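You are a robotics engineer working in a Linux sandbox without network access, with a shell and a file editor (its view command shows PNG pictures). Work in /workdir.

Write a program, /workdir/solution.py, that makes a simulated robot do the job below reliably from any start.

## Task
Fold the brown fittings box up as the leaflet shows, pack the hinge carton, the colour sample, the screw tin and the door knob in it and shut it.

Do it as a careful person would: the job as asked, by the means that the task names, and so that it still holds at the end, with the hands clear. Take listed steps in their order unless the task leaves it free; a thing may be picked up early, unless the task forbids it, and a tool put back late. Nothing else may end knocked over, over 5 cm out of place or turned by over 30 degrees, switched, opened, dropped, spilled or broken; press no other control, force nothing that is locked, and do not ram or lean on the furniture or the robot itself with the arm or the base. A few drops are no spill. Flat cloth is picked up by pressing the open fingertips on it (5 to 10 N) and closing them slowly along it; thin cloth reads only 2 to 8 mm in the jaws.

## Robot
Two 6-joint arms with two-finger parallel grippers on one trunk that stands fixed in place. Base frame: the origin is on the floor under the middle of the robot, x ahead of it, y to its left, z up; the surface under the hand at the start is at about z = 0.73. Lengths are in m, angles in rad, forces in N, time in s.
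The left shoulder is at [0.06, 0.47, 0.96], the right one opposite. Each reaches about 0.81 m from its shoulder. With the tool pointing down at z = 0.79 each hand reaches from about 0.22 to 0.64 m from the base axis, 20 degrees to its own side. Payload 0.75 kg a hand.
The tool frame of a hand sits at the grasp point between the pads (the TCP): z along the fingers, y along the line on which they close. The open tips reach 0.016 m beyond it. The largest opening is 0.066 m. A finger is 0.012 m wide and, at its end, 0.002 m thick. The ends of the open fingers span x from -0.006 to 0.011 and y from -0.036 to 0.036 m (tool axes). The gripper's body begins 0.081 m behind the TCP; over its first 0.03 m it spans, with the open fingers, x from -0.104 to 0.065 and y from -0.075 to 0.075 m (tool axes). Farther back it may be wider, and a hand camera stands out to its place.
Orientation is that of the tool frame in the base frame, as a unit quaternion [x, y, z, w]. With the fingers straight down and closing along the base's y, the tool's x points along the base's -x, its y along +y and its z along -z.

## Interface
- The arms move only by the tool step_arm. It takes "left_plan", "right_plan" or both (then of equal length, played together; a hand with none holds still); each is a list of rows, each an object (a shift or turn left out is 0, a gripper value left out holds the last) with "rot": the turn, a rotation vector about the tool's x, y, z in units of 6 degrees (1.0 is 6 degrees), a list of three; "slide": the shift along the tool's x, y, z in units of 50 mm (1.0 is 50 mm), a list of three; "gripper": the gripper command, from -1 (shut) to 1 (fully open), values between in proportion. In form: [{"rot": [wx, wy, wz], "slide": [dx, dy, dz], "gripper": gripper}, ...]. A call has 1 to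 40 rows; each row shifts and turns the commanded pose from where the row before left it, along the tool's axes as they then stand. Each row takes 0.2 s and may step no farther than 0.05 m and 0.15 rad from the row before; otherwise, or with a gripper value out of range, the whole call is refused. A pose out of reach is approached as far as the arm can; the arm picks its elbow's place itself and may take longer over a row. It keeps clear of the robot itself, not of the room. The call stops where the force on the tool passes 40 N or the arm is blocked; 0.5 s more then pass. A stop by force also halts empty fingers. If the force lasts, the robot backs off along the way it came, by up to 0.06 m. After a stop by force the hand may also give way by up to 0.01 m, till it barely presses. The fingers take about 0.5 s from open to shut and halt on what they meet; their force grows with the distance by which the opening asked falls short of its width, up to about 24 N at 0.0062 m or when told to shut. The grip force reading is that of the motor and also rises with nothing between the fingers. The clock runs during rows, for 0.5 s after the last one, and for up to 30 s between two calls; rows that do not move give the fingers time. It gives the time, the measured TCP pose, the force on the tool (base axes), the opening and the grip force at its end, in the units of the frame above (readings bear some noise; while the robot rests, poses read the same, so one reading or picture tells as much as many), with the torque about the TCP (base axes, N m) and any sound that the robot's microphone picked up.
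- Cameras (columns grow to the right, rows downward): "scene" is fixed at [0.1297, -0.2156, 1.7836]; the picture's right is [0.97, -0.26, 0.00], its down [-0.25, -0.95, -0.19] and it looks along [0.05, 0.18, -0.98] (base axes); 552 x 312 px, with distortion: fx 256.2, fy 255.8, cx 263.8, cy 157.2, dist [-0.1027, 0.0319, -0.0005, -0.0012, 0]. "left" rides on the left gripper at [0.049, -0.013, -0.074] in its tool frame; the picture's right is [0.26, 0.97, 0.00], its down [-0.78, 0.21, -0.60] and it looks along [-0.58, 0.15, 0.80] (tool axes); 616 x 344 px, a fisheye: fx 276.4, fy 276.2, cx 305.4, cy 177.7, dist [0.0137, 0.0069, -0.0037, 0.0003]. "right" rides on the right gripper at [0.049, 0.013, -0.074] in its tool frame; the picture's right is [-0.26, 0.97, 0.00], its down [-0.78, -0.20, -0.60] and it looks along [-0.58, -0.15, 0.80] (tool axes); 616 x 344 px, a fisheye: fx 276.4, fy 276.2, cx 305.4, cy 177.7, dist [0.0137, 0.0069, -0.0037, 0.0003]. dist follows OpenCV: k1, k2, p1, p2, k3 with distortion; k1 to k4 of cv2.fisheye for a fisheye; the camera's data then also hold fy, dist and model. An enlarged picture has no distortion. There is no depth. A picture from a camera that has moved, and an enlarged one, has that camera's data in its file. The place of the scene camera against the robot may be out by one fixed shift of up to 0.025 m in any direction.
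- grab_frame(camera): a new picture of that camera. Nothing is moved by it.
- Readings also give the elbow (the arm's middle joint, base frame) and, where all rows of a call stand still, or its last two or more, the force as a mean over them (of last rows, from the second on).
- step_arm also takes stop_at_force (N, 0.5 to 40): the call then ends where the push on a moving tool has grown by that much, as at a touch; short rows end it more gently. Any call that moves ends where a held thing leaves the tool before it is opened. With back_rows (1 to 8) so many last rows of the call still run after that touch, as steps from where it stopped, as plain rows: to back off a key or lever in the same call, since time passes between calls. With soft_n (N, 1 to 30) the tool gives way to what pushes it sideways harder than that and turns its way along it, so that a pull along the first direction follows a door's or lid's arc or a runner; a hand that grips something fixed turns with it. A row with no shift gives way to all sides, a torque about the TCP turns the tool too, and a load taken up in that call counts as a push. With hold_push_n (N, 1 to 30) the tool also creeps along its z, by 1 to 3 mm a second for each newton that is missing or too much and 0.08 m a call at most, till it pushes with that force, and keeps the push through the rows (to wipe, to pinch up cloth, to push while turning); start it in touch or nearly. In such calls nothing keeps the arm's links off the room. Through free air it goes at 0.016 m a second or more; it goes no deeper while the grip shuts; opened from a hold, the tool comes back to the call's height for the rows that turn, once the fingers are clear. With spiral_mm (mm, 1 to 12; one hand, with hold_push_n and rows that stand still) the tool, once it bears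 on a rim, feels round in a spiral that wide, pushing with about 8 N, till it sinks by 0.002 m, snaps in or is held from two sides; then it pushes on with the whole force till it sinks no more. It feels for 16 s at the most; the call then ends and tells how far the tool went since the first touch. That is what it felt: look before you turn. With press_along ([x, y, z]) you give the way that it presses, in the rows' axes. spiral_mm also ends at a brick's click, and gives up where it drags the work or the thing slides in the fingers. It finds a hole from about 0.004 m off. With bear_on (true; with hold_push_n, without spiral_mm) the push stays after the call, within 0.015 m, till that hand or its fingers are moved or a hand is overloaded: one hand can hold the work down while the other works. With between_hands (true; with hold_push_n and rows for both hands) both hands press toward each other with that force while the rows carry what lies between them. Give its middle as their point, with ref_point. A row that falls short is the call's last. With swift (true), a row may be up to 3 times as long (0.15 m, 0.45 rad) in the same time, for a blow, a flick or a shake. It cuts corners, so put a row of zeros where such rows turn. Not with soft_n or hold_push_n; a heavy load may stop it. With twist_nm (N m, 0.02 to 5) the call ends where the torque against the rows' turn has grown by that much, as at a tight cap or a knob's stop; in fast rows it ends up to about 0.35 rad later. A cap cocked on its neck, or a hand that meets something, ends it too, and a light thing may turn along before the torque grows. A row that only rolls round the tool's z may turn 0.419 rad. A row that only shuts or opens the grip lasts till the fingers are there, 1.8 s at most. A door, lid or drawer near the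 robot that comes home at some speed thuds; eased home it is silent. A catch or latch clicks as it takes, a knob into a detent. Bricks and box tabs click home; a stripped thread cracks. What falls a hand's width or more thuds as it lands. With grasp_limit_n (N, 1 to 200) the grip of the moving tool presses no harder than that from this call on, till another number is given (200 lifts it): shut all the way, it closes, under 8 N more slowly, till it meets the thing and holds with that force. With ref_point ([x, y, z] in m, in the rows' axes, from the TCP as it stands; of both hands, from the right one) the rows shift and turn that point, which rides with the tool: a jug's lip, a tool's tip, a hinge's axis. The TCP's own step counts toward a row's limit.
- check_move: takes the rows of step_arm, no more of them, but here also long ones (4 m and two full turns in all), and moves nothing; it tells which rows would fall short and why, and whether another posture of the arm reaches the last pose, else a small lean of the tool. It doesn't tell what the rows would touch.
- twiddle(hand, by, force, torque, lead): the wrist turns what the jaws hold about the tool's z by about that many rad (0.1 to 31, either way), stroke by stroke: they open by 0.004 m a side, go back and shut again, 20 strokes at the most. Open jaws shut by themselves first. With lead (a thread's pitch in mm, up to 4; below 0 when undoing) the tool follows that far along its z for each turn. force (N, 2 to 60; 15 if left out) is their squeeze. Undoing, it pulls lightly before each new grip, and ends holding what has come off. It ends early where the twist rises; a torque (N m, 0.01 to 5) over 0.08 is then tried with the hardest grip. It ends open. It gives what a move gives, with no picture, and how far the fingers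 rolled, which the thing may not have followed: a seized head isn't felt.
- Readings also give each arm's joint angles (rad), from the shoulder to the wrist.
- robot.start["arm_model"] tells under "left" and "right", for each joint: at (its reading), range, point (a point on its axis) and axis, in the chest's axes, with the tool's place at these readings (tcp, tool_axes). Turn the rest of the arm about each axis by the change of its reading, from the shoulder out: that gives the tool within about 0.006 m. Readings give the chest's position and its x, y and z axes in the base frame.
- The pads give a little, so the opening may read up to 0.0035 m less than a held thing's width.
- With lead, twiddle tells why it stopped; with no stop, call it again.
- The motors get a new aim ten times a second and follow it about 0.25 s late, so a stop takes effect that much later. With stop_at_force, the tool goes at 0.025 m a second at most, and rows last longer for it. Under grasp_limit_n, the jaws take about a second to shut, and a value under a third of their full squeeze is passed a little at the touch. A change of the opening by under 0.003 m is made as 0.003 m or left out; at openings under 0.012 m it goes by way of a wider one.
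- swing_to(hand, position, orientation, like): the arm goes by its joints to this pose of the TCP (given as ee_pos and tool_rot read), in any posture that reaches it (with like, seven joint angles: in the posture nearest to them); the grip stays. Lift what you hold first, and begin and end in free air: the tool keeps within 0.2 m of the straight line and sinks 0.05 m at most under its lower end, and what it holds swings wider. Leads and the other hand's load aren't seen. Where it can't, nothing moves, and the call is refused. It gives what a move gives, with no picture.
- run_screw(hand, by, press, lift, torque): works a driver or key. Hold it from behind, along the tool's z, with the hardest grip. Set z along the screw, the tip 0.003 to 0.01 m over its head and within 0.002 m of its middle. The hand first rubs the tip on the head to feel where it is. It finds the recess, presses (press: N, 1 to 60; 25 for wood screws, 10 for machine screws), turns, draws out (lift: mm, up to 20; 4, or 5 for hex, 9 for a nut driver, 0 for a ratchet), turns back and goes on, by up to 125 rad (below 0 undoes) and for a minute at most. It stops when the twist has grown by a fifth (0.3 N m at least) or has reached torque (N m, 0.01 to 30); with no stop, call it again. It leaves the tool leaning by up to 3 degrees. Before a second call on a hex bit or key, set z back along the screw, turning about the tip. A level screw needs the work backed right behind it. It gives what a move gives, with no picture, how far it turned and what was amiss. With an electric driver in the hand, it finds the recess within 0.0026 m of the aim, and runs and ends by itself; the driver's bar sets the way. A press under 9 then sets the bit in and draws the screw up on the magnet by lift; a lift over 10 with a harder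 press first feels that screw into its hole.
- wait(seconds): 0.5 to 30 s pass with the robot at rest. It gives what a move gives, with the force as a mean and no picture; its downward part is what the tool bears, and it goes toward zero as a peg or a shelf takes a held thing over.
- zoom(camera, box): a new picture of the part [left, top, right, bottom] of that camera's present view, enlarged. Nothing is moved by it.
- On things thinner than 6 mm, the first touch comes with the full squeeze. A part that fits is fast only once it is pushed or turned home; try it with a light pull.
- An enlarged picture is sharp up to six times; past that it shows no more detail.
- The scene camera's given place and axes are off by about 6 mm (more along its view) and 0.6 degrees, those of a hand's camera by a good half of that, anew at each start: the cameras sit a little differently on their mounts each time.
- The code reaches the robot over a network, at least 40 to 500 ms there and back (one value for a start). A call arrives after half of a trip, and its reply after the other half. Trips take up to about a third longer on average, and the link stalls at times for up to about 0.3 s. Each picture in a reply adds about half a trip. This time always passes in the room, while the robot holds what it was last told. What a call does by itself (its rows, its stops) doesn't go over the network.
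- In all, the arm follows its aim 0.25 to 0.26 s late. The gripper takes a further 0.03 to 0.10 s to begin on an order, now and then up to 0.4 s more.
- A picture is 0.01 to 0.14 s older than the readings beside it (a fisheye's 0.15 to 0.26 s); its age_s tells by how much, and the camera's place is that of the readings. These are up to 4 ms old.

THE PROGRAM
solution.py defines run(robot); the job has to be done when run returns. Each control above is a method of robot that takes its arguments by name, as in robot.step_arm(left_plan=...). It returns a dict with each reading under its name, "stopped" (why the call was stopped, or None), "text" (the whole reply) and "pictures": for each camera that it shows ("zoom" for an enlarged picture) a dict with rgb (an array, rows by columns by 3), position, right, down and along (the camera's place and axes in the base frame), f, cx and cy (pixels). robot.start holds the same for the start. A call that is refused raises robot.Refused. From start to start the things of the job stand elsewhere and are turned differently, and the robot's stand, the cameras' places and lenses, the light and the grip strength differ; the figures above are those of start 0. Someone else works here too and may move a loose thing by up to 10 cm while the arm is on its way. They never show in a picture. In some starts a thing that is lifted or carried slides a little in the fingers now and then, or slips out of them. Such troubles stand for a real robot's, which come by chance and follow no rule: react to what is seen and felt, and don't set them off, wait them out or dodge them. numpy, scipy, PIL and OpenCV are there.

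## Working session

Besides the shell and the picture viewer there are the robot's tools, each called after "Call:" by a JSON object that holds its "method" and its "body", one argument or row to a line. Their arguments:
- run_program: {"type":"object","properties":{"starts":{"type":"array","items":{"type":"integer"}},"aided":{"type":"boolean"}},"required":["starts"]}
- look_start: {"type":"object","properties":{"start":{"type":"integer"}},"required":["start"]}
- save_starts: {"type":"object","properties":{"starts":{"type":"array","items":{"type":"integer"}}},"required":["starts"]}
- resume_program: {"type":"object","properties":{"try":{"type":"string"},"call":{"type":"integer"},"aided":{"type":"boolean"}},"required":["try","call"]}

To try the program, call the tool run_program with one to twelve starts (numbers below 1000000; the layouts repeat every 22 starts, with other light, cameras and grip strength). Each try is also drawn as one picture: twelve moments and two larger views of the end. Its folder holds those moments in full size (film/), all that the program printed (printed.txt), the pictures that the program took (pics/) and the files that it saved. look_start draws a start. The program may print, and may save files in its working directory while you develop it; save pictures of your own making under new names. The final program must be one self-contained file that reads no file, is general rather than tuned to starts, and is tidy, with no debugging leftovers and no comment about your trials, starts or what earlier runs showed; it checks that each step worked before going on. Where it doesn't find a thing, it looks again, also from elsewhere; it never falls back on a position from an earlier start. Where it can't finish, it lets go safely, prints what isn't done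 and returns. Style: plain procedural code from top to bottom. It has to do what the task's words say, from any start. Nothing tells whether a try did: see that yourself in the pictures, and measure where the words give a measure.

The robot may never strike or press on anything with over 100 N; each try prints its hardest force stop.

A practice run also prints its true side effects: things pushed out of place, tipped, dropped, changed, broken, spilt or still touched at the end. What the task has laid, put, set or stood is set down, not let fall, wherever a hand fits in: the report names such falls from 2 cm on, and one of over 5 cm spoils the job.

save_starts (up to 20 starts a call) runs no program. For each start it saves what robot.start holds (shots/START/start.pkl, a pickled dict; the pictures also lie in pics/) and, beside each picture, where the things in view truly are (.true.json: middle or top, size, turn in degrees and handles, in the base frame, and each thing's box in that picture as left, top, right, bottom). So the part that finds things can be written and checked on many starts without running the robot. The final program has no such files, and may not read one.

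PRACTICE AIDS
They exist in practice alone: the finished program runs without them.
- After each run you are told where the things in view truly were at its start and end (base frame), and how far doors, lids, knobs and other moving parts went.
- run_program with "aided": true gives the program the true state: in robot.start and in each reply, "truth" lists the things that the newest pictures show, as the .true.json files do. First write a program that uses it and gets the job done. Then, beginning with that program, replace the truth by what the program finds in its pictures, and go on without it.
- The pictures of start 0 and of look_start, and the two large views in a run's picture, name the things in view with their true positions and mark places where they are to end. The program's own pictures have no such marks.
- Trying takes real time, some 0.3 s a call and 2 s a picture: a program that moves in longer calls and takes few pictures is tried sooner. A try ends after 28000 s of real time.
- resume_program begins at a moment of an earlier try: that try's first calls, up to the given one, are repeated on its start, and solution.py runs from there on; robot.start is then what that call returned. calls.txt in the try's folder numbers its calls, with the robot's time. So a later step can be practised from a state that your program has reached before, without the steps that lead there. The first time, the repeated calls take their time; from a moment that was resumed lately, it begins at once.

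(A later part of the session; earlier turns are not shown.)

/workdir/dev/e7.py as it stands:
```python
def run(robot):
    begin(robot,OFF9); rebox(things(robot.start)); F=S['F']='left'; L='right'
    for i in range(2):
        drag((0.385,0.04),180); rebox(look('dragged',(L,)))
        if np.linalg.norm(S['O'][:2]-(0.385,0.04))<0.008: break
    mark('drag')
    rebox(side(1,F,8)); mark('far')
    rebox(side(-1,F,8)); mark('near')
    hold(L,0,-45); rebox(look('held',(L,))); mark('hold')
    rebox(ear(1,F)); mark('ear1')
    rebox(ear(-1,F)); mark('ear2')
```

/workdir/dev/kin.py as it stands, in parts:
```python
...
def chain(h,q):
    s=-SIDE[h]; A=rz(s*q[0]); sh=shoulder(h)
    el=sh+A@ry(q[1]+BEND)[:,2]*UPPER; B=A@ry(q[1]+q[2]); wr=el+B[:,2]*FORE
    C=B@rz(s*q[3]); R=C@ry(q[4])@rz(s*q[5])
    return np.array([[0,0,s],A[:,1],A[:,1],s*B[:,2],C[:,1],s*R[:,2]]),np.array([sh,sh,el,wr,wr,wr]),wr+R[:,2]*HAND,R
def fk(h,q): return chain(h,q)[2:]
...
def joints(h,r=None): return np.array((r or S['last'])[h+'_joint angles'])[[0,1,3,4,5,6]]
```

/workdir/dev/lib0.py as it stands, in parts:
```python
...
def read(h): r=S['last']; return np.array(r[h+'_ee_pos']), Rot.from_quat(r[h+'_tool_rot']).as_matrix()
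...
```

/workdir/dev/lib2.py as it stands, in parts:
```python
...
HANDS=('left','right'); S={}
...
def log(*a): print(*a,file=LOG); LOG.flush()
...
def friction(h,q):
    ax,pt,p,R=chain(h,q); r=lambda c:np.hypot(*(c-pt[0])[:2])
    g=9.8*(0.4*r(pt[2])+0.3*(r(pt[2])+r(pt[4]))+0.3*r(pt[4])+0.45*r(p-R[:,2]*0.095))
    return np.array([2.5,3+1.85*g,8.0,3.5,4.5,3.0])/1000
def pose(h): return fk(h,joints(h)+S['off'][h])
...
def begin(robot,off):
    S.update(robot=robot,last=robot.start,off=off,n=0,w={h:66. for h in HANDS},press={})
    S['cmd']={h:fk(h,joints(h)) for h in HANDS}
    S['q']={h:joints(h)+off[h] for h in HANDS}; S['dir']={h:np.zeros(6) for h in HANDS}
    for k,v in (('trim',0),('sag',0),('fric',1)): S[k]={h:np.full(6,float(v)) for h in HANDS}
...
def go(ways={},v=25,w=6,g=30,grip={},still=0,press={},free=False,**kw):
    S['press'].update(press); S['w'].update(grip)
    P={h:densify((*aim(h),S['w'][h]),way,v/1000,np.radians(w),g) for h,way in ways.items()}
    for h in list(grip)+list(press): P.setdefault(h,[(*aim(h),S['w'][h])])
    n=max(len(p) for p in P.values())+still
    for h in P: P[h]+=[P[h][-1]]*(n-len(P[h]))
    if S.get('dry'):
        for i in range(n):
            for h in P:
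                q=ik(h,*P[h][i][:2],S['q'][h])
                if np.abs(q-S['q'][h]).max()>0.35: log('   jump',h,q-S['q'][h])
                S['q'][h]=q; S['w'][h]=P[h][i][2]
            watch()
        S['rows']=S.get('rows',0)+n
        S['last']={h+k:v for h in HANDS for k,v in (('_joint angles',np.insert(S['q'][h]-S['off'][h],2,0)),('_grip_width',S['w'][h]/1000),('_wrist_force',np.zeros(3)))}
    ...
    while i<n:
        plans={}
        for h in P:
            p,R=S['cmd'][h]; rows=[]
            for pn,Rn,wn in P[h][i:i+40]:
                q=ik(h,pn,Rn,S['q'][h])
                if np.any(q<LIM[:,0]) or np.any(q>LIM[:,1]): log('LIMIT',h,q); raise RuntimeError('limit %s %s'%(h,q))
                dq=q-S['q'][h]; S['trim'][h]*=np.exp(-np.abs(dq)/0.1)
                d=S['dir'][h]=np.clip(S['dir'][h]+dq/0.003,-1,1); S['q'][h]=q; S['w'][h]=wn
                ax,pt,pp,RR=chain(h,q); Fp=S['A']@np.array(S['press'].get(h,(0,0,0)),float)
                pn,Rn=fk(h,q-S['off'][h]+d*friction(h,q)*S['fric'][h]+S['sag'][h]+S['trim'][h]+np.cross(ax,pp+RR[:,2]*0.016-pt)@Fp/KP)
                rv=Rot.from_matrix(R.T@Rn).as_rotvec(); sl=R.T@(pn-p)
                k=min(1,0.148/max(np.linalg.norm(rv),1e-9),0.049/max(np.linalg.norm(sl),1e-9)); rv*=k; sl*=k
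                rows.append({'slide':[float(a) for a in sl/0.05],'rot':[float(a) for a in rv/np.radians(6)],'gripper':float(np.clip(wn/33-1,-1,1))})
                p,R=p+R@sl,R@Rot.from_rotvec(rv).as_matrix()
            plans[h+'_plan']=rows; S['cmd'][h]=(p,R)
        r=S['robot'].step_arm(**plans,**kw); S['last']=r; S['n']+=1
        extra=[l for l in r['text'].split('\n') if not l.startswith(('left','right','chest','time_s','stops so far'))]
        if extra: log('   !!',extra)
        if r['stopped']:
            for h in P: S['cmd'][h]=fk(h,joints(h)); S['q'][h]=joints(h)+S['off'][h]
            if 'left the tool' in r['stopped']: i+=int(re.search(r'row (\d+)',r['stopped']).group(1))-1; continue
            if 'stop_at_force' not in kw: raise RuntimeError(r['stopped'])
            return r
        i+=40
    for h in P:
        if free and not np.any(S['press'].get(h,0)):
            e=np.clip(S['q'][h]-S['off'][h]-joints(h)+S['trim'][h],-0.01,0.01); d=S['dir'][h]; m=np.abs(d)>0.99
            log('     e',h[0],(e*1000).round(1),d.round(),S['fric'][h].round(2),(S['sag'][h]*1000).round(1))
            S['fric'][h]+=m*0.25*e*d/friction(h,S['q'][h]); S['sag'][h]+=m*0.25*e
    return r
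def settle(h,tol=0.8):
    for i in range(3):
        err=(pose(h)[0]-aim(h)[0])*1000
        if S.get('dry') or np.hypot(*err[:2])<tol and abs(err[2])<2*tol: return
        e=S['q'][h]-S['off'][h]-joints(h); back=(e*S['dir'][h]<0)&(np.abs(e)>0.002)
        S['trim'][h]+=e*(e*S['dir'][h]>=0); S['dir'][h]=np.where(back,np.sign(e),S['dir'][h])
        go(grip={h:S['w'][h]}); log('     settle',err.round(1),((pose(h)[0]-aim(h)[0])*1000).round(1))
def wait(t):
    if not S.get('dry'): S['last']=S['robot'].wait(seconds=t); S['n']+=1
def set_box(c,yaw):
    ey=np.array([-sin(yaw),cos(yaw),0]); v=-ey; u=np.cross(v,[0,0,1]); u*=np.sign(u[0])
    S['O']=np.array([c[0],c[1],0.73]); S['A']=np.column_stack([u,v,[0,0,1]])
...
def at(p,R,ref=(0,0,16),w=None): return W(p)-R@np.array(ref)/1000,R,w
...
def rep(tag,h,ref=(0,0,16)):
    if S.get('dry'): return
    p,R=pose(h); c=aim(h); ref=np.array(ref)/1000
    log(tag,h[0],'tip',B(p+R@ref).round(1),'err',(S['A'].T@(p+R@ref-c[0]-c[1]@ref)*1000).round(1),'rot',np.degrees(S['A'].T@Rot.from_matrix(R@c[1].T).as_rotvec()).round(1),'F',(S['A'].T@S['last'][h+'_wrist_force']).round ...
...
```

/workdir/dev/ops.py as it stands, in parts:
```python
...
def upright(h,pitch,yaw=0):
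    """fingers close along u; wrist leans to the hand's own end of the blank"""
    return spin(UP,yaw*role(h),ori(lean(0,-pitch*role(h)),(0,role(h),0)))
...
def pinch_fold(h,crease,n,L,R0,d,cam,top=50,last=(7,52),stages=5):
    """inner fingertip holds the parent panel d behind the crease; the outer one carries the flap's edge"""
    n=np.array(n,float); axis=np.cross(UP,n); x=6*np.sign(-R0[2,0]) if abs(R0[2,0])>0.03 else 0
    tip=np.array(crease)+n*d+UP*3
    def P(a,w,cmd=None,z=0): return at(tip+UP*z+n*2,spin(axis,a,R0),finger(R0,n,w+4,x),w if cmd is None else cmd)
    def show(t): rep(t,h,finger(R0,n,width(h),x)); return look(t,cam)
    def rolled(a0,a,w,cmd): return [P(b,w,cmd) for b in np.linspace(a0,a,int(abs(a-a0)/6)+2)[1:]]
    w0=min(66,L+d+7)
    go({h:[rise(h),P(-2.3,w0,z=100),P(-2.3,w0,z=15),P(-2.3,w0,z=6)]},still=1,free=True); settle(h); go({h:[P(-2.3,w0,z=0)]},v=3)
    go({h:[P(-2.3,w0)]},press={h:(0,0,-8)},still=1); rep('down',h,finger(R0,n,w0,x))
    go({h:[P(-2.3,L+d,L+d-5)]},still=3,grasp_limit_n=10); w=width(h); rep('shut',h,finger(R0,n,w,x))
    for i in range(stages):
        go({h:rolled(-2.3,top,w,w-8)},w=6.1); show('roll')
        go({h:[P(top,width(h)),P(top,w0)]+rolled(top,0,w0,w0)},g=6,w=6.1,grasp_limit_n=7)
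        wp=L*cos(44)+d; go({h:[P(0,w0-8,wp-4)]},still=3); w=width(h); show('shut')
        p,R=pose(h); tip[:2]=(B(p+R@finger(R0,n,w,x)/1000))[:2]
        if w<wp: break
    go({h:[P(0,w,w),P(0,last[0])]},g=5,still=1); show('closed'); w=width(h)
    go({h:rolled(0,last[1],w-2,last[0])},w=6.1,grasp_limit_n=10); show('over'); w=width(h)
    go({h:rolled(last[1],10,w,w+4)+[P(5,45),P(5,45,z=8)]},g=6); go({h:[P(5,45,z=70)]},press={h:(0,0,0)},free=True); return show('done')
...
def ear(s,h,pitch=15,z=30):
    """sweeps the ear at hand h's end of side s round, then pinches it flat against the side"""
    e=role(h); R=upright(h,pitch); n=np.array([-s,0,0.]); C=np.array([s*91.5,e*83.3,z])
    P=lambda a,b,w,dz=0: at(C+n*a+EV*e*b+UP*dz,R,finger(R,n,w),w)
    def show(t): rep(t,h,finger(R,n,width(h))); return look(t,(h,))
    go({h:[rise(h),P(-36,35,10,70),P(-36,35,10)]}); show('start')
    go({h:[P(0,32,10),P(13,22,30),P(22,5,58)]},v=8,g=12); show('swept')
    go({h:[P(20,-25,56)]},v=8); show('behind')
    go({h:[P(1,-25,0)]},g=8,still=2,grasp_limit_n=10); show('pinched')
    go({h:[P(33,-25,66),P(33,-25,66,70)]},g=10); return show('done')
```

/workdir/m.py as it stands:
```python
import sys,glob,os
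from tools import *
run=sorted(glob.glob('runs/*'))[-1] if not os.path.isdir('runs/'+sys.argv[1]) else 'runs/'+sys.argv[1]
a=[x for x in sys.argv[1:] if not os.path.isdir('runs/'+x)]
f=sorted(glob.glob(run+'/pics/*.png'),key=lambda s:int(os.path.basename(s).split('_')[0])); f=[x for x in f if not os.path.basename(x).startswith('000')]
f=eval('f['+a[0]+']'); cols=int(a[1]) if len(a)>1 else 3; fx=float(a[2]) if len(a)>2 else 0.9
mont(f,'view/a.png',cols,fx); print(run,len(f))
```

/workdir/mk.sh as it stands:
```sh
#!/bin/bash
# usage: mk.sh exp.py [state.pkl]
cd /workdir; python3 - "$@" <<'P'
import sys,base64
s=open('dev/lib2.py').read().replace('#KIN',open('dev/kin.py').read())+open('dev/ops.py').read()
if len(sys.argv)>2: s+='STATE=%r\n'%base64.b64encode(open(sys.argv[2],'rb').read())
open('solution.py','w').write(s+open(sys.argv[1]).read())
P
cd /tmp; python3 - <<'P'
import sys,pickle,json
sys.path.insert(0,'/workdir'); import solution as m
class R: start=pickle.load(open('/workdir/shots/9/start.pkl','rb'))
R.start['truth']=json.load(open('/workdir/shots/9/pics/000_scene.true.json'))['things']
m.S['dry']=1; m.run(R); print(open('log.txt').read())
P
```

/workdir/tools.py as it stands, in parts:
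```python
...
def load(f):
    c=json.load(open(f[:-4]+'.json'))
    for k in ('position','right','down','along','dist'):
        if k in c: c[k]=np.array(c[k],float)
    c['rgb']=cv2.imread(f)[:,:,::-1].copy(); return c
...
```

Call:
{"method": "run_program", "body": {
  "starts": [9],
  "aided": true
}}

```text
start 9: the program ran to its end; ended at 132 s after 81 calls; force stops 0; side effects: kit box is still touched; picture: runs/021_start9/film.png
truly, at the start (base frame, m): brown fittings box middle [0.454, 0.073, 0.731], turned -175.0 degrees; hinge carton middle [0.514, -0.366, 0.741], turned 147.0 degrees; brown fittings box inside top [0.455, 0.072, 0.733], turned -175.0 degrees; colour sample middle [0.332, -0.374, 0.739], turned 44.0 degrees; screw tin middle [0.626, 0.203, 0.74], turned -38.0 degrees; door knob middle [0.569, 0.41, 0.741], turned 113.0 degrees; brown fittings box right front ear middle [0.328, 0.175, 0.731], turned to -0.0 degrees (shut 90.0, open 0.0); brown fittings box front wall middle [0.444, 0.185, 0.731], turned to -0.0 degrees (shut 90.0, open 0.0); brown fittings box wall top middle [0.442, 0.214, 0.731], turned to -0.0 degrees (shut 90.0, open 0.0); brown fittings box inner wall middle [0.439, 0.242, 0.731], turned to -0.0 degrees (shut 90.0, open 0.0); brown fittings box right lid wing middle [0.368, -0.158, 0.731], turned to 0.0 degrees (shut 90.0, open 0.0); brown fittings box right side middle [0.338, 0.063, 0.731], turned to 0.0 degrees (shut 90.0, open 0.0); brown fittings box lid middle [0.474, -0.145, 0.731], turned to 0.0 degrees (shut 90.0, open 0.0); brown fittings box right back ear middle [0.348, -0.048, 0.731], turned to 0.0 degrees (shut 90.0, open 0.0); brown fittings box lid flap middle [0.483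, -0.247, 0.731], turned to 0.0 degrees (shut 90.0, open 0.0); brown fittings box back wall middle [0.464, -0.038, 0.731], turned to -0.0 degrees (shut 90.0, open 0.0)
truly, at the end (base frame, m): brown fittings box middle [0.401, 0.04, 0.731], turned 176.0 degrees; hinge carton middle [0.514, -0.366, 0.741], turned 147.0 degrees; brown fittings box inside top [0.401, 0.038, 0.733], turned 176.0 degrees; colour sample middle [0.332, -0.374, 0.739], turned 44.0 degrees; screw tin middle [0.626, 0.203, 0.74], turned -38.0 degrees; door knob middle [0.569, 0.41, 0.741], turned 113.0 degrees; brown fittings box back wall middle [0.394, -0.073, 0.732], turned to 0.0 degrees (shut 90.0, open 0.0); brown fittings box right back ear middle [0.277, -0.064, 0.732], turned to 0.1 degrees (shut 90.0, open 0.0); brown fittings box right side middle [0.284, 0.047, 0.732], turned to 0.1 degrees (shut 90.0, open 0.0); brown fittings box right front ear middle [0.291, 0.159, 0.732], turned to 0.1 degrees (shut 90.0, open 0.0); brown fittings box left back ear middle [0.51, -0.08, 0.732], turned to 0.0 degrees (shut 90.0, open 0.0); brown fittings box left side middle [0.518, 0.032, 0.732], turned to 0.0 degrees (shut 90.0, open 0.0); brown fittings box front wall middle [0.408, 0.152, 0.731], turned to -0.0 degrees (shut 90.0, open 0.0); brown fittings box lid middle [0.387, -0.179, 0.732], turned to -0.0 degrees (shut 90.0, open 0.0); brown fittings box wall top middle [0.41, 0.18, 0.731], turned to -0.0 degrees (shut 90.0, open 0.0); brown fittings box inner wall middle [0.412, 0.209, 0.732], turned to 0.0 degrees (shut 90.0, open 0.0)
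truly, parts that move: brown fittings box right front ear turns from 90 (shut) to 0 (open) degrees: -0 at the start, -0 to 0.2 on the way, 0.1 at the end; brown fittings box front wall turns from 90 (shut) to 0 (open) degrees: -0 at the start, -0 to 0.1 on the way, -0 at the end; brown fittings box wall top turns from 90 (shut) to 0 (open) degrees: -0 at the start, -0 to -0 on the way, -0 at the end; brown fittings box inner wall turns from 90 (shut) to 0 (open) degrees: -0 at the start, -0 to -0 on the way, 0 at the end; brown fittings box right lid wing turns from 90 (shut) to 0 (open) degrees: 0 at the start, 0 to 0.1 on the way, 0.1 at the end; brown fittings box right side turns from 90 (shut) to 0 (open) degrees: 0 at the start, 0 to 0.8 on the way, 0.1 at the end; brown fittings box lid turns from 90 (shut) to 0 (open) degrees: 0 at the start, 0 to 0 on the way, -0 at the end; brown fittings box right back ear turns from 90 (shut) to 0 (open) degrees: 0 at the start, 0 to 0.1 on the way, 0.1 at the end
```

```bash
cd /workdir; cat $(ls -d runs/* | tail -1)/log.txt; python3 m.py -11: 4 0.7
```

```text
     e l [ 2.8 -5.4  1.1 -2.4 -6.8  5.1] [-1.  1.  1.  1. -1. -1.] [1. 1. 1. 1. 1. 1.] [0. 0. 0. 0. 0. 0.]
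     e r [  1.  -10.    4.2   4.4  -8.1  -0.7] [-1.  1.  1. -1. -1. -1.] [1. 1. 1. 1. 1. 1.] [0. 0. 0. 0. 0. 0.]
dragged l tip [12.6 69.3  3.9] err [12.6  9.3  1.3] rot [-0.1 -0.8  1.2] F [4. 2. 6.] w 0.0
dragged r tip [   3.5 -217.8    3.3] err [ 3.5 -2.8  0.7] rot [ 0.2 -0.5 -0.1] F [5. 3. 8.] w 0.0
eased l tip [-0.6 58.9  3.9] err [-0.6 -1.1  1.3] rot [-0.  -0.5 -0.4] F [ 2. -2. -1.] w 0.0
eased r tip [  -0.2 -215.3    3.3] err [-0.2 -0.3  0.7] rot [-0.  -0.3  0.4] F [ 2.  2. -1.] w 0.0
     e l [  1.4   1.  -10.   -7.4   8.3   5.9] [-1. -1.  1.  1.  1. -1.] [0.72 0.92 1.03 0.83 1.38 0.58] [ 0.7 -1.4  0.3 -0.6 -1.7  1.3]
     e r [-1.1  0.9 -6.7  2.5  9.7 -1.2] [-1. -1.  1.  1. -0. -1.] [0.9  0.85 1.13 0.69 1.45 1.06] [ 0.2 -2.5  1.   1.1 -2.  -0.2]
#8 dragged box [0.395, 0.044, 0.732] -179.0 0 
     e l [-1.4  2.1 -3.3  8.6  6.  -4.9] [ 1.  1.  1. -1. -1.  1.] [0.58 0.89 0.72 0.3  1.84 0.09] [ 1.  -1.1 -2.2 -2.4  0.4  2.7]
     e r [ -2.1   1.    3.6   5.4   0.5 -10. ] [ 1.  1.  1. -1. -1.  1.] [1.01 0.83 0.92 0.86 1.45 1.16] [-0.  -2.3 -0.6  1.7 -2.  -0.5]
dragged l tip [ 9.6 64.7  2.7] err [9.6 4.7 0.1] rot [-0.1 -0.7  0.6] F [ 6. -3.  6.] w 0.0
dragged r tip [   3.9 -213.     3.1] err [3.9 2.  0.5] rot [ 0.7 -0.8 -0.3] F [7. 6. 5.] w 0.0
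eased l tip [ 2.1 58.6  3.2] err [ 2.1 -1.4  0.6] rot [-0.1 -0.6 -0.3] F [ 4. -4. -3.] w 0.0
eased r tip [   0.2 -214.7    2.6] err [0.2 0.3 0. ] rot [ 0.1 -0.1  0.1] F [ 2.  1. -3.] w 0.0
     e l [ 0.4 -0.1 -1.9 -7.2  2.2  6.7] [-1. -1.  1.  1.  1. -1.] [ 0.45  0.92  0.62 -0.31  1.5  -0.32] [ 0.7 -0.6 -3.  -0.3  1.9  1.5]
     e r [-0.7  1.2 -7.1 -2.8  9.5  2.3] [-1. -1.  1.  1. -0. -1.] [0.8  0.85 1.03 0.48 1.42 0.32] [-0.6 -2.   0.3  3.  -1.9 -3. ]
#16 dragged box [0.386, 0.039, 0.732] 179.0 0 
MARK drag call 16
     e l [ 1.2 -5.4  1.7  3.6  1.9 -5.5] [ 1.  1.  1.  1. -1. -1.] [ 0.41  0.93  0.56 -0.83  1.62 -0.88] [ 0.8 -0.6 -3.5 -2.1  2.4  3.2]
     settle [ 0.6  1.2 -2.7] [ 0.3  0.8 -2.7]
     settle [ 0.3  0.8 -2.7] [-0.  -0.5 -2.7]
     settle [-0.  -0.5 -2.7] [-4.1 -0.1 -2. ]
down l tip [78.6 53.4  3.1] err [-2.4 -1.6  0.1] rot [ 0.   0.3 -0.3] F [-3.  2. 16.] w 65.1
shut l tip [83.8 54.7  2.8] err [ 0.9 -0.3 -0.1] rot [-0.1 -0.1 -0. ] F [ 6. -4.  2.] w 57.5
roll l tip [82.5 55.1  4.3] err [-0.8  0.1 -3.8] rot [0.4 0.2 0.3] F [-1.  0. 12.] w 48.1
#25 roll box [0.383, 0.04, 0.732] -180.0 0 ls=1.2
shut l tip [84.8 56.   3.1] err [0.5 1.  0.1] rot [ 0.4 -0.   0. ] F [ 3. -4.  3.] w 51.3
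#28 shut box [0.38, 0.041, 0.732] 180.0 0 ls=1.0
roll l tip [86.5 57.   4.3] err [-0.5  0.9 -3.6] rot [0.3 0.5 0.7] F [ 2. -2.  8.] w 42.4
#30 roll box [0.379, 0.042, 0.731] -180.0 0 
shut l tip [88.7 56.4  2.8] err [-1.7  0.3 -0.2] rot [ 0.5  0.3 -0.1] F [-5.  4.  3.] w 46.7
#33 shut box [0.38, 0.042, 0.732] 180.0 0 
closed l tip [90.6 58.2  3.2] err [4.9 1.8 0.2] rot [ 0.2 -0.5  0.1] F [ 5. -3.  5.] w 13.0
#35 closed box [0.379, 0.042, 0.732] -180.0 0 
over l tip [90.8 56.6  4.5] err [ 1.5  0.3 -1.8] rot [-0.5  0.1  1. ] F [ 1. -3. 10.] w 6.7
#37 over box [0.379, 0.043, 0.731] 180.0 0 
     e l [ -3.3 -10.   10.    0.6 -10.   -1.2] [-1. -1. -1. -1.  1.  1.] [ 0.53  0.85  0.56 -0.57  1.52 -0.42] [ 1.1 -1.9 -3.5 -1.2  2.9  1.8]
done l tip [86.1 56.3 67.2] err [-2.7 -0.1 -5.9] rot [ 0.7  0.9 -0.2] F [ 0.  0. -4.] w 44.8
#40 done box [0.371, 0.046, 0.732] 179.0 0 
MARK far call 40
     e l [ 1.  -1.7  9.1  9.9  1.5 -0.2] [ 1.  1.  1.  1. -1. -1.] [ 0.86  1.    0.25 -0.57  0.97 -0.52] [ 0.3 -4.4 -1.  -1.2  0.4  1.5]
     settle [ 3.1 -2.7  1.3] [ 0.1 -0.4 -1.1]
down l tip [-81.9  55.8   3. ] err [-0.9  0.8  0.1] rot [0.2 0.2 0.3] F [-2.  1. 15.] w 65.3
shut l tip [-84.5  55.7   2.9] err [-2.3  0.7  0.1] rot [0.1 0.1 0.2] F [-4.  4. 15.] w 59.1
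roll l tip [-86.3  56.1   4.4] err [-2.8  1.1 -3.8] rot [ 0.8 -0.4 -1.1] F [-7.  4.  7.] w 49.4
#47 roll box [0.372, 0.046, 0.731] 179.0 0 
shut l tip [-87.1  55.4   3.8] err [1.1 0.4 0.8] rot [ 0.1 -0.3 -0.1] F [-1.  1.  3.] w 43.7
#50 shut box [0.383, 0.045, 0.732] 179.0 0 rs=0.7
closed l tip [-88.7  54.9   3.5] err [-5.6 -0.4  0.5] rot [ 0.6  0.3 -0.7] F [-5.  3.  6.] w 15.1
#52 closed box [0.393, 0.041, 0.731] 177.0 0 
over l tip [-89.1  56.5   4.6] err [-1.1  1.2 -2.1] rot [ 0.5 -0.6 -0.5] F [-6.  3.  8.] w 7.8
#54 over box [0.393, 0.042, 0.732] 177.0 0 
     e l [-3.  10.  -2.3  7.3 -6.  -7.9] [ 1. -1. -1. -1.  1.  1.] [ 0.95  0.97  0.25  0.14  0.88 -0.5 ] [ 0.5 -4.9 -1.   1.3  0.7  1.5]
done l tip [-87.7  55.5  78.1] err [-0.4  0.2  5. ] rot [-0.1 -0.3 -0. ] F [-0. -0. -3.] w 44.6
#57 done box [0.4, 0.038, 0.732] 176.0 0 
MARK near call 57
     e r [  1.6  -1.8   6.2  10.   -0.8 -10. ] [ 1.  1. -1.  1. -1. -1.] [0.88 0.82 0.81 0.28 1.42 0.13] [-0.7 -1.7 -1.5  2.4 -1.9 -2.4]
hold r tip [  2.5 -44.8   7.5] err [2.5 0.2 0.3] rot [-0.  -0.7 -0.1] F [-2. -4. 18.] w 0.0
#61 held box [0.401, 0.039, 0.731] 176.0 0 
MARK hold call 61
start l tip [130.  115.   34.8] err [ 3.8 -3.3  4.8] rot [-0.9 -0.6  0.2] F [2. 0. 2.] w 12.7
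#63 start box [0.401, 0.039, 0.731] 176.0 0 
swept l tip [68.5 84.8 33.5] err [-1.1 -3.5  3.5] rot [-0.9 -0.2 -0.2] F [-7.  4.  1.] w 57.8
#65 swept box [0.401, 0.039, 0.731] 176.0 0 
behind l tip [70.7 55.2 33.9] err [ 0.1 -3.1  3.9] rot [-1.  -0.3 -0.1] F [-8.  5.  2.] w 57.8
#67 behind box [0.401, 0.039, 0.731] 176.0 0 
pinched l tip [80.6 54.6 32.3] err [ 1.1 -3.7  2.3] rot [-0.6 -0.3 -0.2] F [ 9. -5. -3.] w 21.9
#69 pinched box [0.401, 0.039, 0.731] 176.0 0 
done l tip [56.1 55.1 99.7] err [-2.6 -3.2 -0.3] rot [-0.7  0.1 -0.6] F [ 1. -1. -4.] w 65.6
#71 done box [0.401, 0.039, 0.731] 176.0 0 
MARK ear1 call 71
start l tip [-121.5  115.    36.2] err [ 3.3 -3.3  6.2] rot [-0.8 -1.   0.2] F [-1.  0.  2.] w 15.4
#73 start box [0.401, 0.039, 0.731] 176.0 0 
swept l tip [-68.1  86.8  34.4] err [ 1.1 -1.5  4.4] rot [-0.6 -0.3 -0.1] F [-4.  3.  1.] w 58.6
#75 swept box [0.401, 0.039, 0.731] 176.0 0 
behind l tip [-70.3  57.7  36.3] err [ 1.4 -0.6  6.3] rot [-0.4 -0.4 -0.1] F [-4.  4.  1.] w 55.6
#77 behind box [0.401, 0.039, 0.731] 176.0 0 
pinched l tip [-78.2  56.7  36.1] err [ 2.6 -1.6  6.1] rot [-0.4 -0.3  0.4] F [-3.  4.  1.] w 19.4
#79 pinched box [0.401, 0.039, 0.731] 176.0 0 
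done l tip [-56.8  58.4 101.3] err [1.7 0.1 1.3] rot [-0.5 -0.2 -0. ] F [-0. -1. -3.] w 65.9
#81 done box [0.401, 0.04, 0.731] 176.0 0 
MARK ear2 call 81
runs/021_start9 11
```

```bash
cd /workdir; cat > dev/e8.py <<'E'
def raw(qs):
    plans={}
    for h in HANDS:
        p,R=S['cmd'][h]; rows=[]
        for q in qs[h]:
            pn,Rn=fk(h,q); rows.append({'slide':[float(a) for a in R.T@(pn-p)/0.05],'rot':[float(a) for a in Rot.from_matrix(R.T@Rn).as_rotvec()/np.radians(6)]}); p,R=pn,Rn
        plans[h+'_plan']=rows; S['cmd'][h]=(p,R)
    S['last']=S['robot'].step_arm(**plans)
def run(robot):
    begin(robot,{h:np.zeros(6) for h in HANDS}); set_box((0.39,0),180); S['F']='left'; D=[]; rng=np.random.default_rng(1)
    if S.get('dry'): return
    for posture in ({'left':at((110,110,130),upright('left',8)),'right':at((-50,-250,130),upright('right',0))},{'left':at((-50,250,130),upright('left',0)),'right':at((110,-110,130),upright('right',8))}):
        go({h:[posture[h]] for h in HANDS})
        q0={h:S['q'][h].copy() for h in HANDS}; raw({h:[q0[h]] for h in HANDS}); c={h:q0[h].copy() for h in HANDS}
        D.append(('new',{h:(c[h].copy(),joints(h)) for h in HANDS}))
        for k in range(45):
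            amp=[0.004,0.012,0.06][k%3]; n=[1,1,int(rng.choice([2,6]))][k%3]
            new={h:(c[h]+rng.uniform(-amp,amp,6) if k%3<2 else q0[h]+rng.uniform(-amp,amp,6)*[0.5,0.5,0.5,1,1,1]) for h in HANDS}
            raw({h:[c[h]+(new[h]-c[h])*(i+1)/n for i in range(n)] for h in HANDS}); c=new
            D.append((n,{h:(c[h].copy(),joints(h)) for h in HANDS}))
            if k%15==2: wait(3); D.append(('wait',{h:(c[h].copy(),joints(h)) for h in HANDS}))
    pickle.dump(D,open('ident.pkl','wb'))
E
./mk.sh dev/e8.py
```

```text
(no output)
```

Call:
{"method": "run_program", "body": {
  "starts": [9,17]
}}

```text
start 9: the program ran to its end; ended at 133 s after 100 calls; force stops 0; side effects: none; picture: runs/022_start9/film.png
truly, at the start (base frame, m): brown fittings box middle [0.454, 0.073, 0.731], turned -175.0 degrees; hinge carton middle [0.514, -0.366, 0.741], turned 147.0 degrees; brown fittings box inside top [0.455, 0.072, 0.733], turned -175.0 degrees; colour sample middle [0.332, -0.374, 0.739], turned 44.0 degrees; screw tin middle [0.626, 0.203, 0.74], turned -38.0 degrees; door knob middle [0.569, 0.41, 0.741], turned 113.0 degrees; brown fittings box right front ear middle [0.328, 0.175, 0.731], turned to -0.0 degrees (shut 90.0, open 0.0); brown fittings box front wall middle [0.444, 0.185, 0.731], turned to -0.0 degrees (shut 90.0, open 0.0); brown fittings box wall top middle [0.442, 0.214, 0.731], turned to -0.0 degrees (shut 90.0, open 0.0); brown fittings box inner wall middle [0.439, 0.242, 0.731], turned to -0.0 degrees (shut 90.0, open 0.0); brown fittings box right lid wing middle [0.368, -0.158, 0.731], turned to 0.0 degrees (shut 90.0, open 0.0); brown fittings box right side middle [0.338, 0.063, 0.731], turned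 to 0.0 degrees (shut 90.0, open 0.0); brown fittings box lid middle [0.474, -0.145, 0.731], turned to 0.0 degrees (shut 90.0, open 0.0); brown fittings box right back ear middle [0.348, -0.048, 0.731], turned to 0.0 degrees (shut 90.0, open 0.0); brown fittings box lid flap middle [0.483, -0.247, 0.731], turned to 0.0 degrees (shut 90.0, open 0.0); brown fittings box back wall middle [0.464, -0.038, 0.731], turned to -0.0 degrees (shut 90.0, open 0.0)
truly, at the end (base frame, m): brown fittings box middle [0.454, 0.073, 0.731], turned -175.0 degrees; hinge carton middle [0.514, -0.366, 0.741], turned 147.0 degrees; brown fittings box inside top [0.455, 0.072, 0.733], turned -175.0 degrees; colour sample middle [0.332, -0.374, 0.739], turned 44.0 degrees; screw tin middle [0.626, 0.203, 0.74], turned -38.0 degrees; door knob middle [0.569, 0.41, 0.741], turned 113.0 degrees; brown fittings box lid middle [0.474, -0.145, 0.731], turned to 0.0 degrees (shut 90.0, open 0.0); brown fittings box back wall middle [0.464, -0.038, 0.731], turned to -0.0 degrees (shut 90.0, open 0.0); brown fittings box right front ear middle [0.328, 0.175, 0.731], turned to -0.0 degrees (shut 90.0, open 0.0); brown fittings box left lid wing middle [0.581, -0.139, 0.731], turned to 0.0 degrees (shut 90.0, open 0.0); brown fittings box inner wall middle [0.439, 0.242, 0.731], turned to -0.0 degrees (shut 90.0, open 0.0); brown fittings box left back ear middle [0.581, -0.027, 0.731], turned to 0.0 degrees (shut 90.0, open 0.0); brown fittings box wall top middle [0.442, 0.214, 0.731], turned to -0.0 degrees (shut 90.0, open 0.0); brown fittings box right lid wing middle [0.368, -0.158, 0.731], turned to 0.0 degrees (shut 90.0, open 0.0); brown fittings box front wall middle [0.444, 0.185, 0.731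], turned to -0.0 degrees (shut 90.0, open 0.0); brown fittings box lid flap middle [0.483, -0.247, 0.731], turned to 0.0 degrees (shut 90.0, open 0.0)
truly, parts that move: brown fittings box right front ear turns from 90 (shut) to 0 (open) degrees: -0 at the start, -0 to -0 on the way, -0 at the end; brown fittings box front wall turns from 90 (shut) to 0 (open) degrees: -0 at the start, -0 to -0 on the way, -0 at the end; brown fittings box wall top turns from 90 (shut) to 0 (open) degrees: -0 at the start, -0 to -0 on the way, -0 at the end; brown fittings box inner wall turns from 90 (shut) to 0 (open) degrees: -0 at the start, -0 to -0 on the way, -0 at the end; brown fittings box right lid wing turns from 90 (shut) to 0 (open) degrees: 0 at the start, 0 to 0 on the way, 0 at the end; brown fittings box right side turns from 90 (shut) to 0 (open) degrees: 0 at the start, 0 to 0 on the way, 0 at the end; brown fittings box lid turns from 90 (shut) to 0 (open) degrees: 0 at the start, 0 to 0 on the way, 0 at the end; brown fittings box right back ear turns from 90 (shut) to 0 (open) degrees: 0 at the start, 0 to 0 on the way, 0 at the end

start 17: the program ran to its end; ended at 137 s after 100 calls; force stops 0; side effects: none; picture: runs/022_start17/film.png
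truly, at the start (base frame, m): brown fittings box middle [0.45, 0.001, 0.731], turned 2.0 degrees; hinge carton middle [0.543, -0.343, 0.741], turned -22.0 degrees; brown fittings box inside top [0.45, 0.002, 0.733], turned 2.0 degrees; colour sample middle [0.399, -0.352, 0.739], turned -62.0 degrees; screw tin middle [0.363, 0.417, 0.74], turned 93.0 degrees; door knob middle [0.479, 0.399, 0.741], turned -15.0 degrees; brown fittings box left front ear middle [0.338, -0.116, 0.731], turned to -0.0 degrees (shut 90.0, open 0.0); brown fittings box left side middle [0.333, -0.004, 0.731], turned to 0.0 degrees (shut 90.0, open 0.0); brown fittings box front wall middle [0.455, -0.111, 0.731], turned to -0.0 degrees (shut 90.0, open 0.0); brown fittings box wall top middle [0.456, -0.14, 0.731], turned to -0.0 degrees (shut 90.0, open 0.0); brown fittings box left back ear middle [0.329, 0.108, 0.731], turned to 0.0 degrees (shut 90.0, open 0.0); brown fittings box inner wall middle [0.457, -0.169, 0.731], turned to -0.0 degrees (shut 90.0, open 0.0); brown fittings box left lid wing middle [0.335, 0.219, 0.731], turned to 0.0 degrees (shut 90.0, open 0.0); brown fittings box back wall middle [0.446, 0.113, 0.731], turned to -0.0 degrees (shut 90.0, open 0.0); brown fittings box lid middle [0.442, 0.22, 0.731], turned to 0.0 degrees (shut 90.0, open 0.0); brown fittings box right front ear middle [0.572, -0.107, 0.731], turned to -0.0 degrees (shut 90.0, open 0.0)
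truly, at the end (base frame, m): brown fittings box middle [0.45, 0.001, 0.731], turned 2.0 degrees; hinge carton middle [0.543, -0.343, 0.741], turned -22.0 degrees; brown fittings box inside top [0.45, 0.002, 0.733], turned 2.0 degrees; colour sample middle [0.399, -0.352, 0.739], turned -62.0 degrees; screw tin middle [0.363, 0.417, 0.74], turned 93.0 degrees; door knob middle [0.479, 0.399, 0.741], turned -15.0 degrees; brown fittings box front wall middle [0.455, -0.111, 0.731], turned to -0.0 degrees (shut 90.0, open 0.0); brown fittings box wall top middle [0.456, -0.14, 0.731], turned to -0.0 degrees (shut 90.0, open 0.0); brown fittings box left lid wing middle [0.335, 0.219, 0.731], turned to 0.0 degrees (shut 90.0, open 0.0); brown fittings box inner wall middle [0.457, -0.169, 0.731], turned to -0.0 degrees (shut 90.0, open 0.0); brown fittings box right front ear middle [0.572, -0.107, 0.731], turned to -0.0 degrees (shut 90.0, open 0.0); brown fittings box lid middle [0.442, 0.22, 0.731], turned to 0.0 degrees (shut 90.0, open 0.0); brown fittings box right side middle [0.567, 0.005, 0.731], turned to 0.0 degrees (shut 90.0, open 0.0); brown fittings box lid flap middle [0.438, 0.322, 0.731], turned to 0.0 degrees (shut 90.0, open 0.0); brown fittings box left back ear middle [0.329, 0.108, 0.731], turned to 0.0 degrees (shut 90.0, open 0.0); brown fittings box left front ear middle [0.338, -0.116, 0.731], turned to -0.0 degrees (shut 90.0, open 0.0)
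truly, parts that move: brown fittings box left front ear turns from 90 (shut) to 0 (open) degrees: -0 at the start, -0 to -0 on the way, -0 at the end; brown fittings box left side turns from 90 (shut) to 0 (open) degrees: 0 at the start, 0 to 0 on the way, 0 at the end; brown fittings box front wall turns from 90 (shut) to 0 (open) degrees: -0 at the start, -0 to -0 on the way, -0 at the end; brown fittings box wall top turns from 90 (shut) to 0 (open) degrees: -0 at the start, -0 to -0 on the way, -0 at the end; brown fittings box left back ear turns from 90 (shut) to 0 (open) degrees: 0 at the start, 0 to 0 on the way, 0 at the end; brown fittings box inner wall turns from 90 (shut) to 0 (open) degrees: -0 at the start, -0 to -0 on the way, -0 at the end; brown fittings box left lid wing turns from 90 (shut) to 0 (open) degrees: 0 at the start, 0 to 0 on the way, 0 at the end; brown fittings box back wall turns from 90 (shut) to 0 (open) degrees: -0 at the start, -0 to -0 on the way, -0 at the end
```

```bash
cd /workdir; python3 - <<'E'
import pickle,numpy as np,glob
np.set_printoptions(precision=0,suppress=True,linewidth=200)
f=sorted(glob.glob('runs/*start9/ident.pkl'))[-1]; D=pickle.load(open(f,'rb'))
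h='left'
for k in range(1,34):
    n,d=D[k]; c,q=d[h]; c0,q0=D[k-1][1][h]
    print(str(n).ljust(4),' | '.join('%4.0f %4.0f %4.0f'%((c-c0)[j]*1000,(q-q0)[j]*1000,(c-q)[j]*1000) for j in range(6)))
E
```

```text
1       4    1    5 |   -3    0  -18 |    4    0   14 |   -2    0   -1 |   -1    0   -8 |    3    2    5
1       7    9    3 |   -5    0  -23 |   -1    0   13 |   -9  -10    0 |   -2    0  -10 |   -7    0   -2
2      -8   -2   -3 |   -6   -2  -27 |  -23   -4   -6 |   67   59    8 |    5   -4   -1 |  -42  -37   -6
wait    0    0   -3 |    0   -2  -25 |    0   -3   -3 |    0    2    6 |    0    0   -1 |    0    0   -6
1      -0    0   -3 |   -4    0  -28 |    1    0   -2 |    3    2    7 |    1    4   -4 |   -2   -2   -6
1       7   -1    4 |   -7   -3  -33 |    7    0    6 |   -7    1   -2 |  -10   -2  -13 |    9    0    2
6       4    6    3 |   44    7    5 |   -1    0    5 |  -86  -82   -5 |   24   14   -2 |   76   75    3
1       1    0    4 |    3    0    8 |    3    8   -1 |    3   -3    1 |    1   -5    4 |   -2    0    1
1      -3    0    1 |   -4    5   -1 |    5   -3    7 |   -8   -5   -2 |   -2   14  -13 |  -12   -5   -6
6     -16  -13   -2 |    3    2   -0 |   14    5   16 |   76   69    5 |  -34  -37  -10 |  -17  -24    1
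1       2    0    0 |    2    1    0 |   -3    0   13 |   -1    0    4 |   -1    0  -11 |    1    0    2
1      -9   -7   -2 |   -7    0   -7 |   -5    0    7 |   -4   -3    2 |   -4   -9   -6 |    2    5   -1
2      23   19    2 |  -16   -1  -22 |  -25  -14   -4 |  -33  -32    1 |  -10  -15   -2 |  -52  -47   -6
1      -1    0    1 |   -2    0  -24 |    3   -3    2 |   -3   -3    1 |    2    7   -7 |   -2   -4   -5
1       5    1    5 |    1    0  -23 |   -5    0   -2 |   -3    0   -1 |   11    1    3 |   -7   -9   -3
6     -44  -36   -4 |    1    0  -23 |   55   35   18 |  -19  -17   -3 |   52   61   -6 |   47   42    2
1       3   -2    1 |    1    0  -22 |    2    5   15 |    1   -2   -0 |   -1    0   -7 |    2    0    4
1      -3    0   -1 |    7   -2  -13 |    3    2   16 |    9    5    4 |    6    4   -6 |    2    6    0
6      45   40    4 |   -6    0  -19 |  -27   -9   -2 |  -40  -31   -5 |  -72  -68  -10 |   23   24   -0
wait    0    0    4 |    0    0  -19 |    0   -2    0 |    0    0   -5 |    0    0  -10 |    0    0   -0
1      -2    2    0 |   -3   -2  -20 |   -4   -5    2 |   -3  -11    3 |   -2   -4   -8 |    0    3   -3
1      11    9    2 |  -11    0  -31 |   -9  -12    5 |   -3   -2    2 |  -10   -7  -11 |    2   -1    0
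2     -53  -53    1 |    8   -2  -21 |   17   19    3 |   21   20    2 |   36   20    5 |  -81  -74   -7
1      -4    0   -2 |    3    0  -18 |   -4    2   -3 |   -3   -2    1 |    4    7    2 |    2   -5    0
1      10    4    4 |    3    0  -15 |   -9   -2  -10 |   -9   -5   -3 |   -1   -4    5 |  -10   -7   -3
2      32   35    1 |   10    0   -5 |  -19  -28   -0 |   -3   -4   -2 |  -41  -26  -10 |  121  115    3
1       0    0    1 |    0    0   -4 |   -0   -2    2 |   -1    0   -3 |    1   -9   -1 |    4    0    7
1      -6   -2   -3 |   -2    0   -7 |   11    2   10 |    4   -2    3 |    2    7   -6 |  -10   -1   -2
2       4   -2    3 |  -37  -14  -30 |  -16   -2   -4 |    4    2    4 |   22   19   -3 |  -40  -35   -7
1       2    2    3 |    3   -5  -22 |   -3   -2   -5 |    1    2    3 |   -2  -10    5 |   -2   -4   -5
1      10    9    4 |    0   -2  -20 |   -5   -8   -1 |   -8    0   -5 |   -0    9   -4 |   -3   -3   -5
2      -2    1    1 |   50   34   -4 |   43   17   25 |   16    5    7 |   23   26   -7 |  -11   -9   -8
1      -3    2   -4 |    4    0   -0 |    2    9   17 |    3    4    6 |   -1   -2   -6 |    4   -2   -2
```

```bash
cd /workdir; cat > dev/an6.py <<'E'
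import pickle,numpy as np,glob
from scipy.optimize import least_squares
from scipy.spatial.transform import Rotation as Rot
np.set_printoptions(precision=1,suppress=True,linewidth=200)
exec(open('dev/kin.py').read())
for f in sorted(glob.glob('runs/022*/ident.pkl')):
    D=pickle.load(open(f,'rb')); cut=[i for i,d in enumerate(D) if d[0]=='new']+[len(D)]
    for a,b in zip(cut,cut[1:]):
        for h in ('left','right'):
            C=np.array([d[1][h][0] for d in D[a:b]])*1000; Q=np.array([d[1][h][1] for d in D[a:b]])*1000
            m=np.array([d[0]!='wait' for d in D[a+1:b]]); F=[];Bb=[];res=[]
            for j in range(6):
                r=lambda x:(np.clip(Q[:-1,j],C[1:,j]-x[0]-x[1],C[1:,j]+x[0]-x[1])-Q[1:,j])[m]
                best=min((least_squares(r,[f0,np.mean(C[:,j]-Q[:,j])]) for f0 in (2,6,12)),key=lambda s:s.cost); F.append(best.x[0]);Bb.append(best.x[1]);res.append(best.fun)
            res=np.array(res).T; q=Q.mean(0)/1000; ax,pt,p,R=chain(h,q); J=np.cross(ax,p-pt)
            print(f[9:16],h[0],'r=%.2f'%np.linalg.norm((p-pt[0])[:2]),'f',np.array(F),'b',np.array(Bb),'res',res.std(0),'xyz',(res@J).std(0),'rot',np.degrees((res@ax).std(0)/100).round(1)/10,'bias xyz',-np.array(Bb)@J)
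E
python3 dev/an6.py
```

```text
start17 l r=0.57 f [ 2.3 16.4  5.4  3.   3.1  3.5] b [  0.1 -16.6   9.3  -5.2  -7.7   0.6] res [1.3 1.7 3.5 2.3 3.8 1.9] xyz [0.9 0.6 1.3] rot [0.2 0.2 0.1] bias xyz [-1.1 -0.4 -6.5]
start17 r r=0.36 f [2.8 9.4 5.7 2.8 3.1 2.4] b [-0.4  0.1 -1.4 -4.1  0.9  1.6] res [1.5 1.  1.6 1.6 2.6 2.7] xyz [0.6 0.5 0.4] rot [0.1 0.1 0.1] bias xyz [-0.8  0.4 -0.3]
start17 l r=0.35 f [ 2.8 12.1  6.5  2.8  3.7  4. ] b [-0.8 -2.5 -0.2 -6.5 -1.   4.8] res [1.2 1.  1.9 2.4 2.7 3.1] xyz [0.7 0.6 0.5] rot [0.1 0.2 0.1] bias xyz [-1.2 -0.8 -0.9]
start17 r r=0.57 f [ 2.3 17.3  3.8  4.3  2.7  2. ] b [  0.  -11.    3.6  -4.3  -3.9   0.3] res [1.3 1.6 3.6 2.3 3.2 2.1] xyz [0.5 0.7 1.1] rot [0.1 0.2 0.1] bias xyz [-1.2  0.2 -5.1]
start9/ l r=0.57 f [ 2.5 15.   8.7  3.2  2.1  2.8] b [  0.5 -14.4   6.5   1.6  -5.4  -0.9] res [1.2 2.2 4.  2.2 4.4 2.8] xyz [0.8 0.7 1.2] rot [0.2 0.2 0.2] bias xyz [-0.2  0.9 -6.3]
start9/ r r=0.36 f [ 2.4 11.7  8.5  2.6  5.6  3. ] b [-2.2  1.7 -3.3 -0.1  1.5 -1.6] res [1.9 1.5 2.  1.9 2.6 3.2] xyz [0.8 0.6 0.6] rot [0.1 0.1 0.1] bias xyz [-1.1  0.2 -0.2]
start9/ l r=0.35 f [ 2.5 10.9  7.7  1.7  3.5  3. ] b [-1.6 -1.2 -0.6  2.4  0.1 -2.7] res [1.7 1.3 2.  2.4 3.  3.3] xyz [0.6 0.6 0.5] rot [0.1 0.2 0.1] bias xyz [-0.4  0.1 -0.6]
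start9/ r r=0.57 f [ 2.6 16.8  6.5  4.   3.5  2.6] b [ -1.3 -11.5   5.2  -0.2  -5.8  -0.7] res [1.5 1.  3.6 1.8 4.4 2.3] xyz [0.7 0.9 1.2] rot [0.1 0.2 0.1] bias xyz [-1.2  0.1 -5. ]
```

```bash
cd /workdir; python3 - <<'E'
s=open('dev/lib2.py').read()
s=s.replace("return np.array([2.5,3+1.85*g,8.0,3.5,4.5,3.0])/1000","return np.array([2.5,3+1.75*g,6.5,3.0,3.3,2.8])/1000,max(0,g-4.5)*np.array([0,-3.9,1.8,0,-1.7,0])/1000")
s=s.replace("d*friction(h,q)*S['fric'][h]+S['sag'][h]+","d*friction(h,q)[0]+friction(h,q)[1]+")
i=s.index("    for h in P:\n        if free and"); j=s.index("    return r\ndef settle")
s=s[:i]+s[j:]
s=s.replace("dq/0.003","dq/0.002").replace("def settle(h,tol=0.8):\n    for i in range(3):","def settle(h,tol=1.3):\n    for i in range(3):")
s=s.replace("def wait(t)","""def bear(h,reading):
    for i in range(4):
        f=S['last'][h+'_wrist_force'][2]
        if S.get('dry') or abs(f-reading)<3: return
        go(press={h:(0,0,min(-2,S['press'][h][2]-(reading-f)/1.5))}); log('     bear',round(f),round(S['last'][h+'_wrist_force'][2]),round(S['press'][h][2],1))
def wait(t)""")
open('dev/lib2.py','w').write(s)
s=open('dev/ops.py').read()
s=s.replace("press={h:(0,0,-8)},still=1); rep('down'","press={h:(0,0,-8)},still=1); bear(h,24); rep('down'")
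s=s.replace("P(1,-25,0)]},g=8,still=2,grasp_limit_n=10)","P(1,-25,0)]},g=8,still=4,grasp_limit_n=20)")
open('dev/ops.py','w').write(s)
E
./mk.sh dev/e7.py
```

```text
== drag {} rows 48
== far {'ltable': 5, 'llim': 18} rows 88
== near {'ltable': 5, 'llim': 14} rows 88
== hold {'hands': 14, 'rq4': 15} rows 18
== ear1 {'hands': 17, 'rq4': 15} rows 51
== ear2 {'hands': 11, 'lplat': 16, 'lq4': 19, 'rq4': 15} rows 49
```

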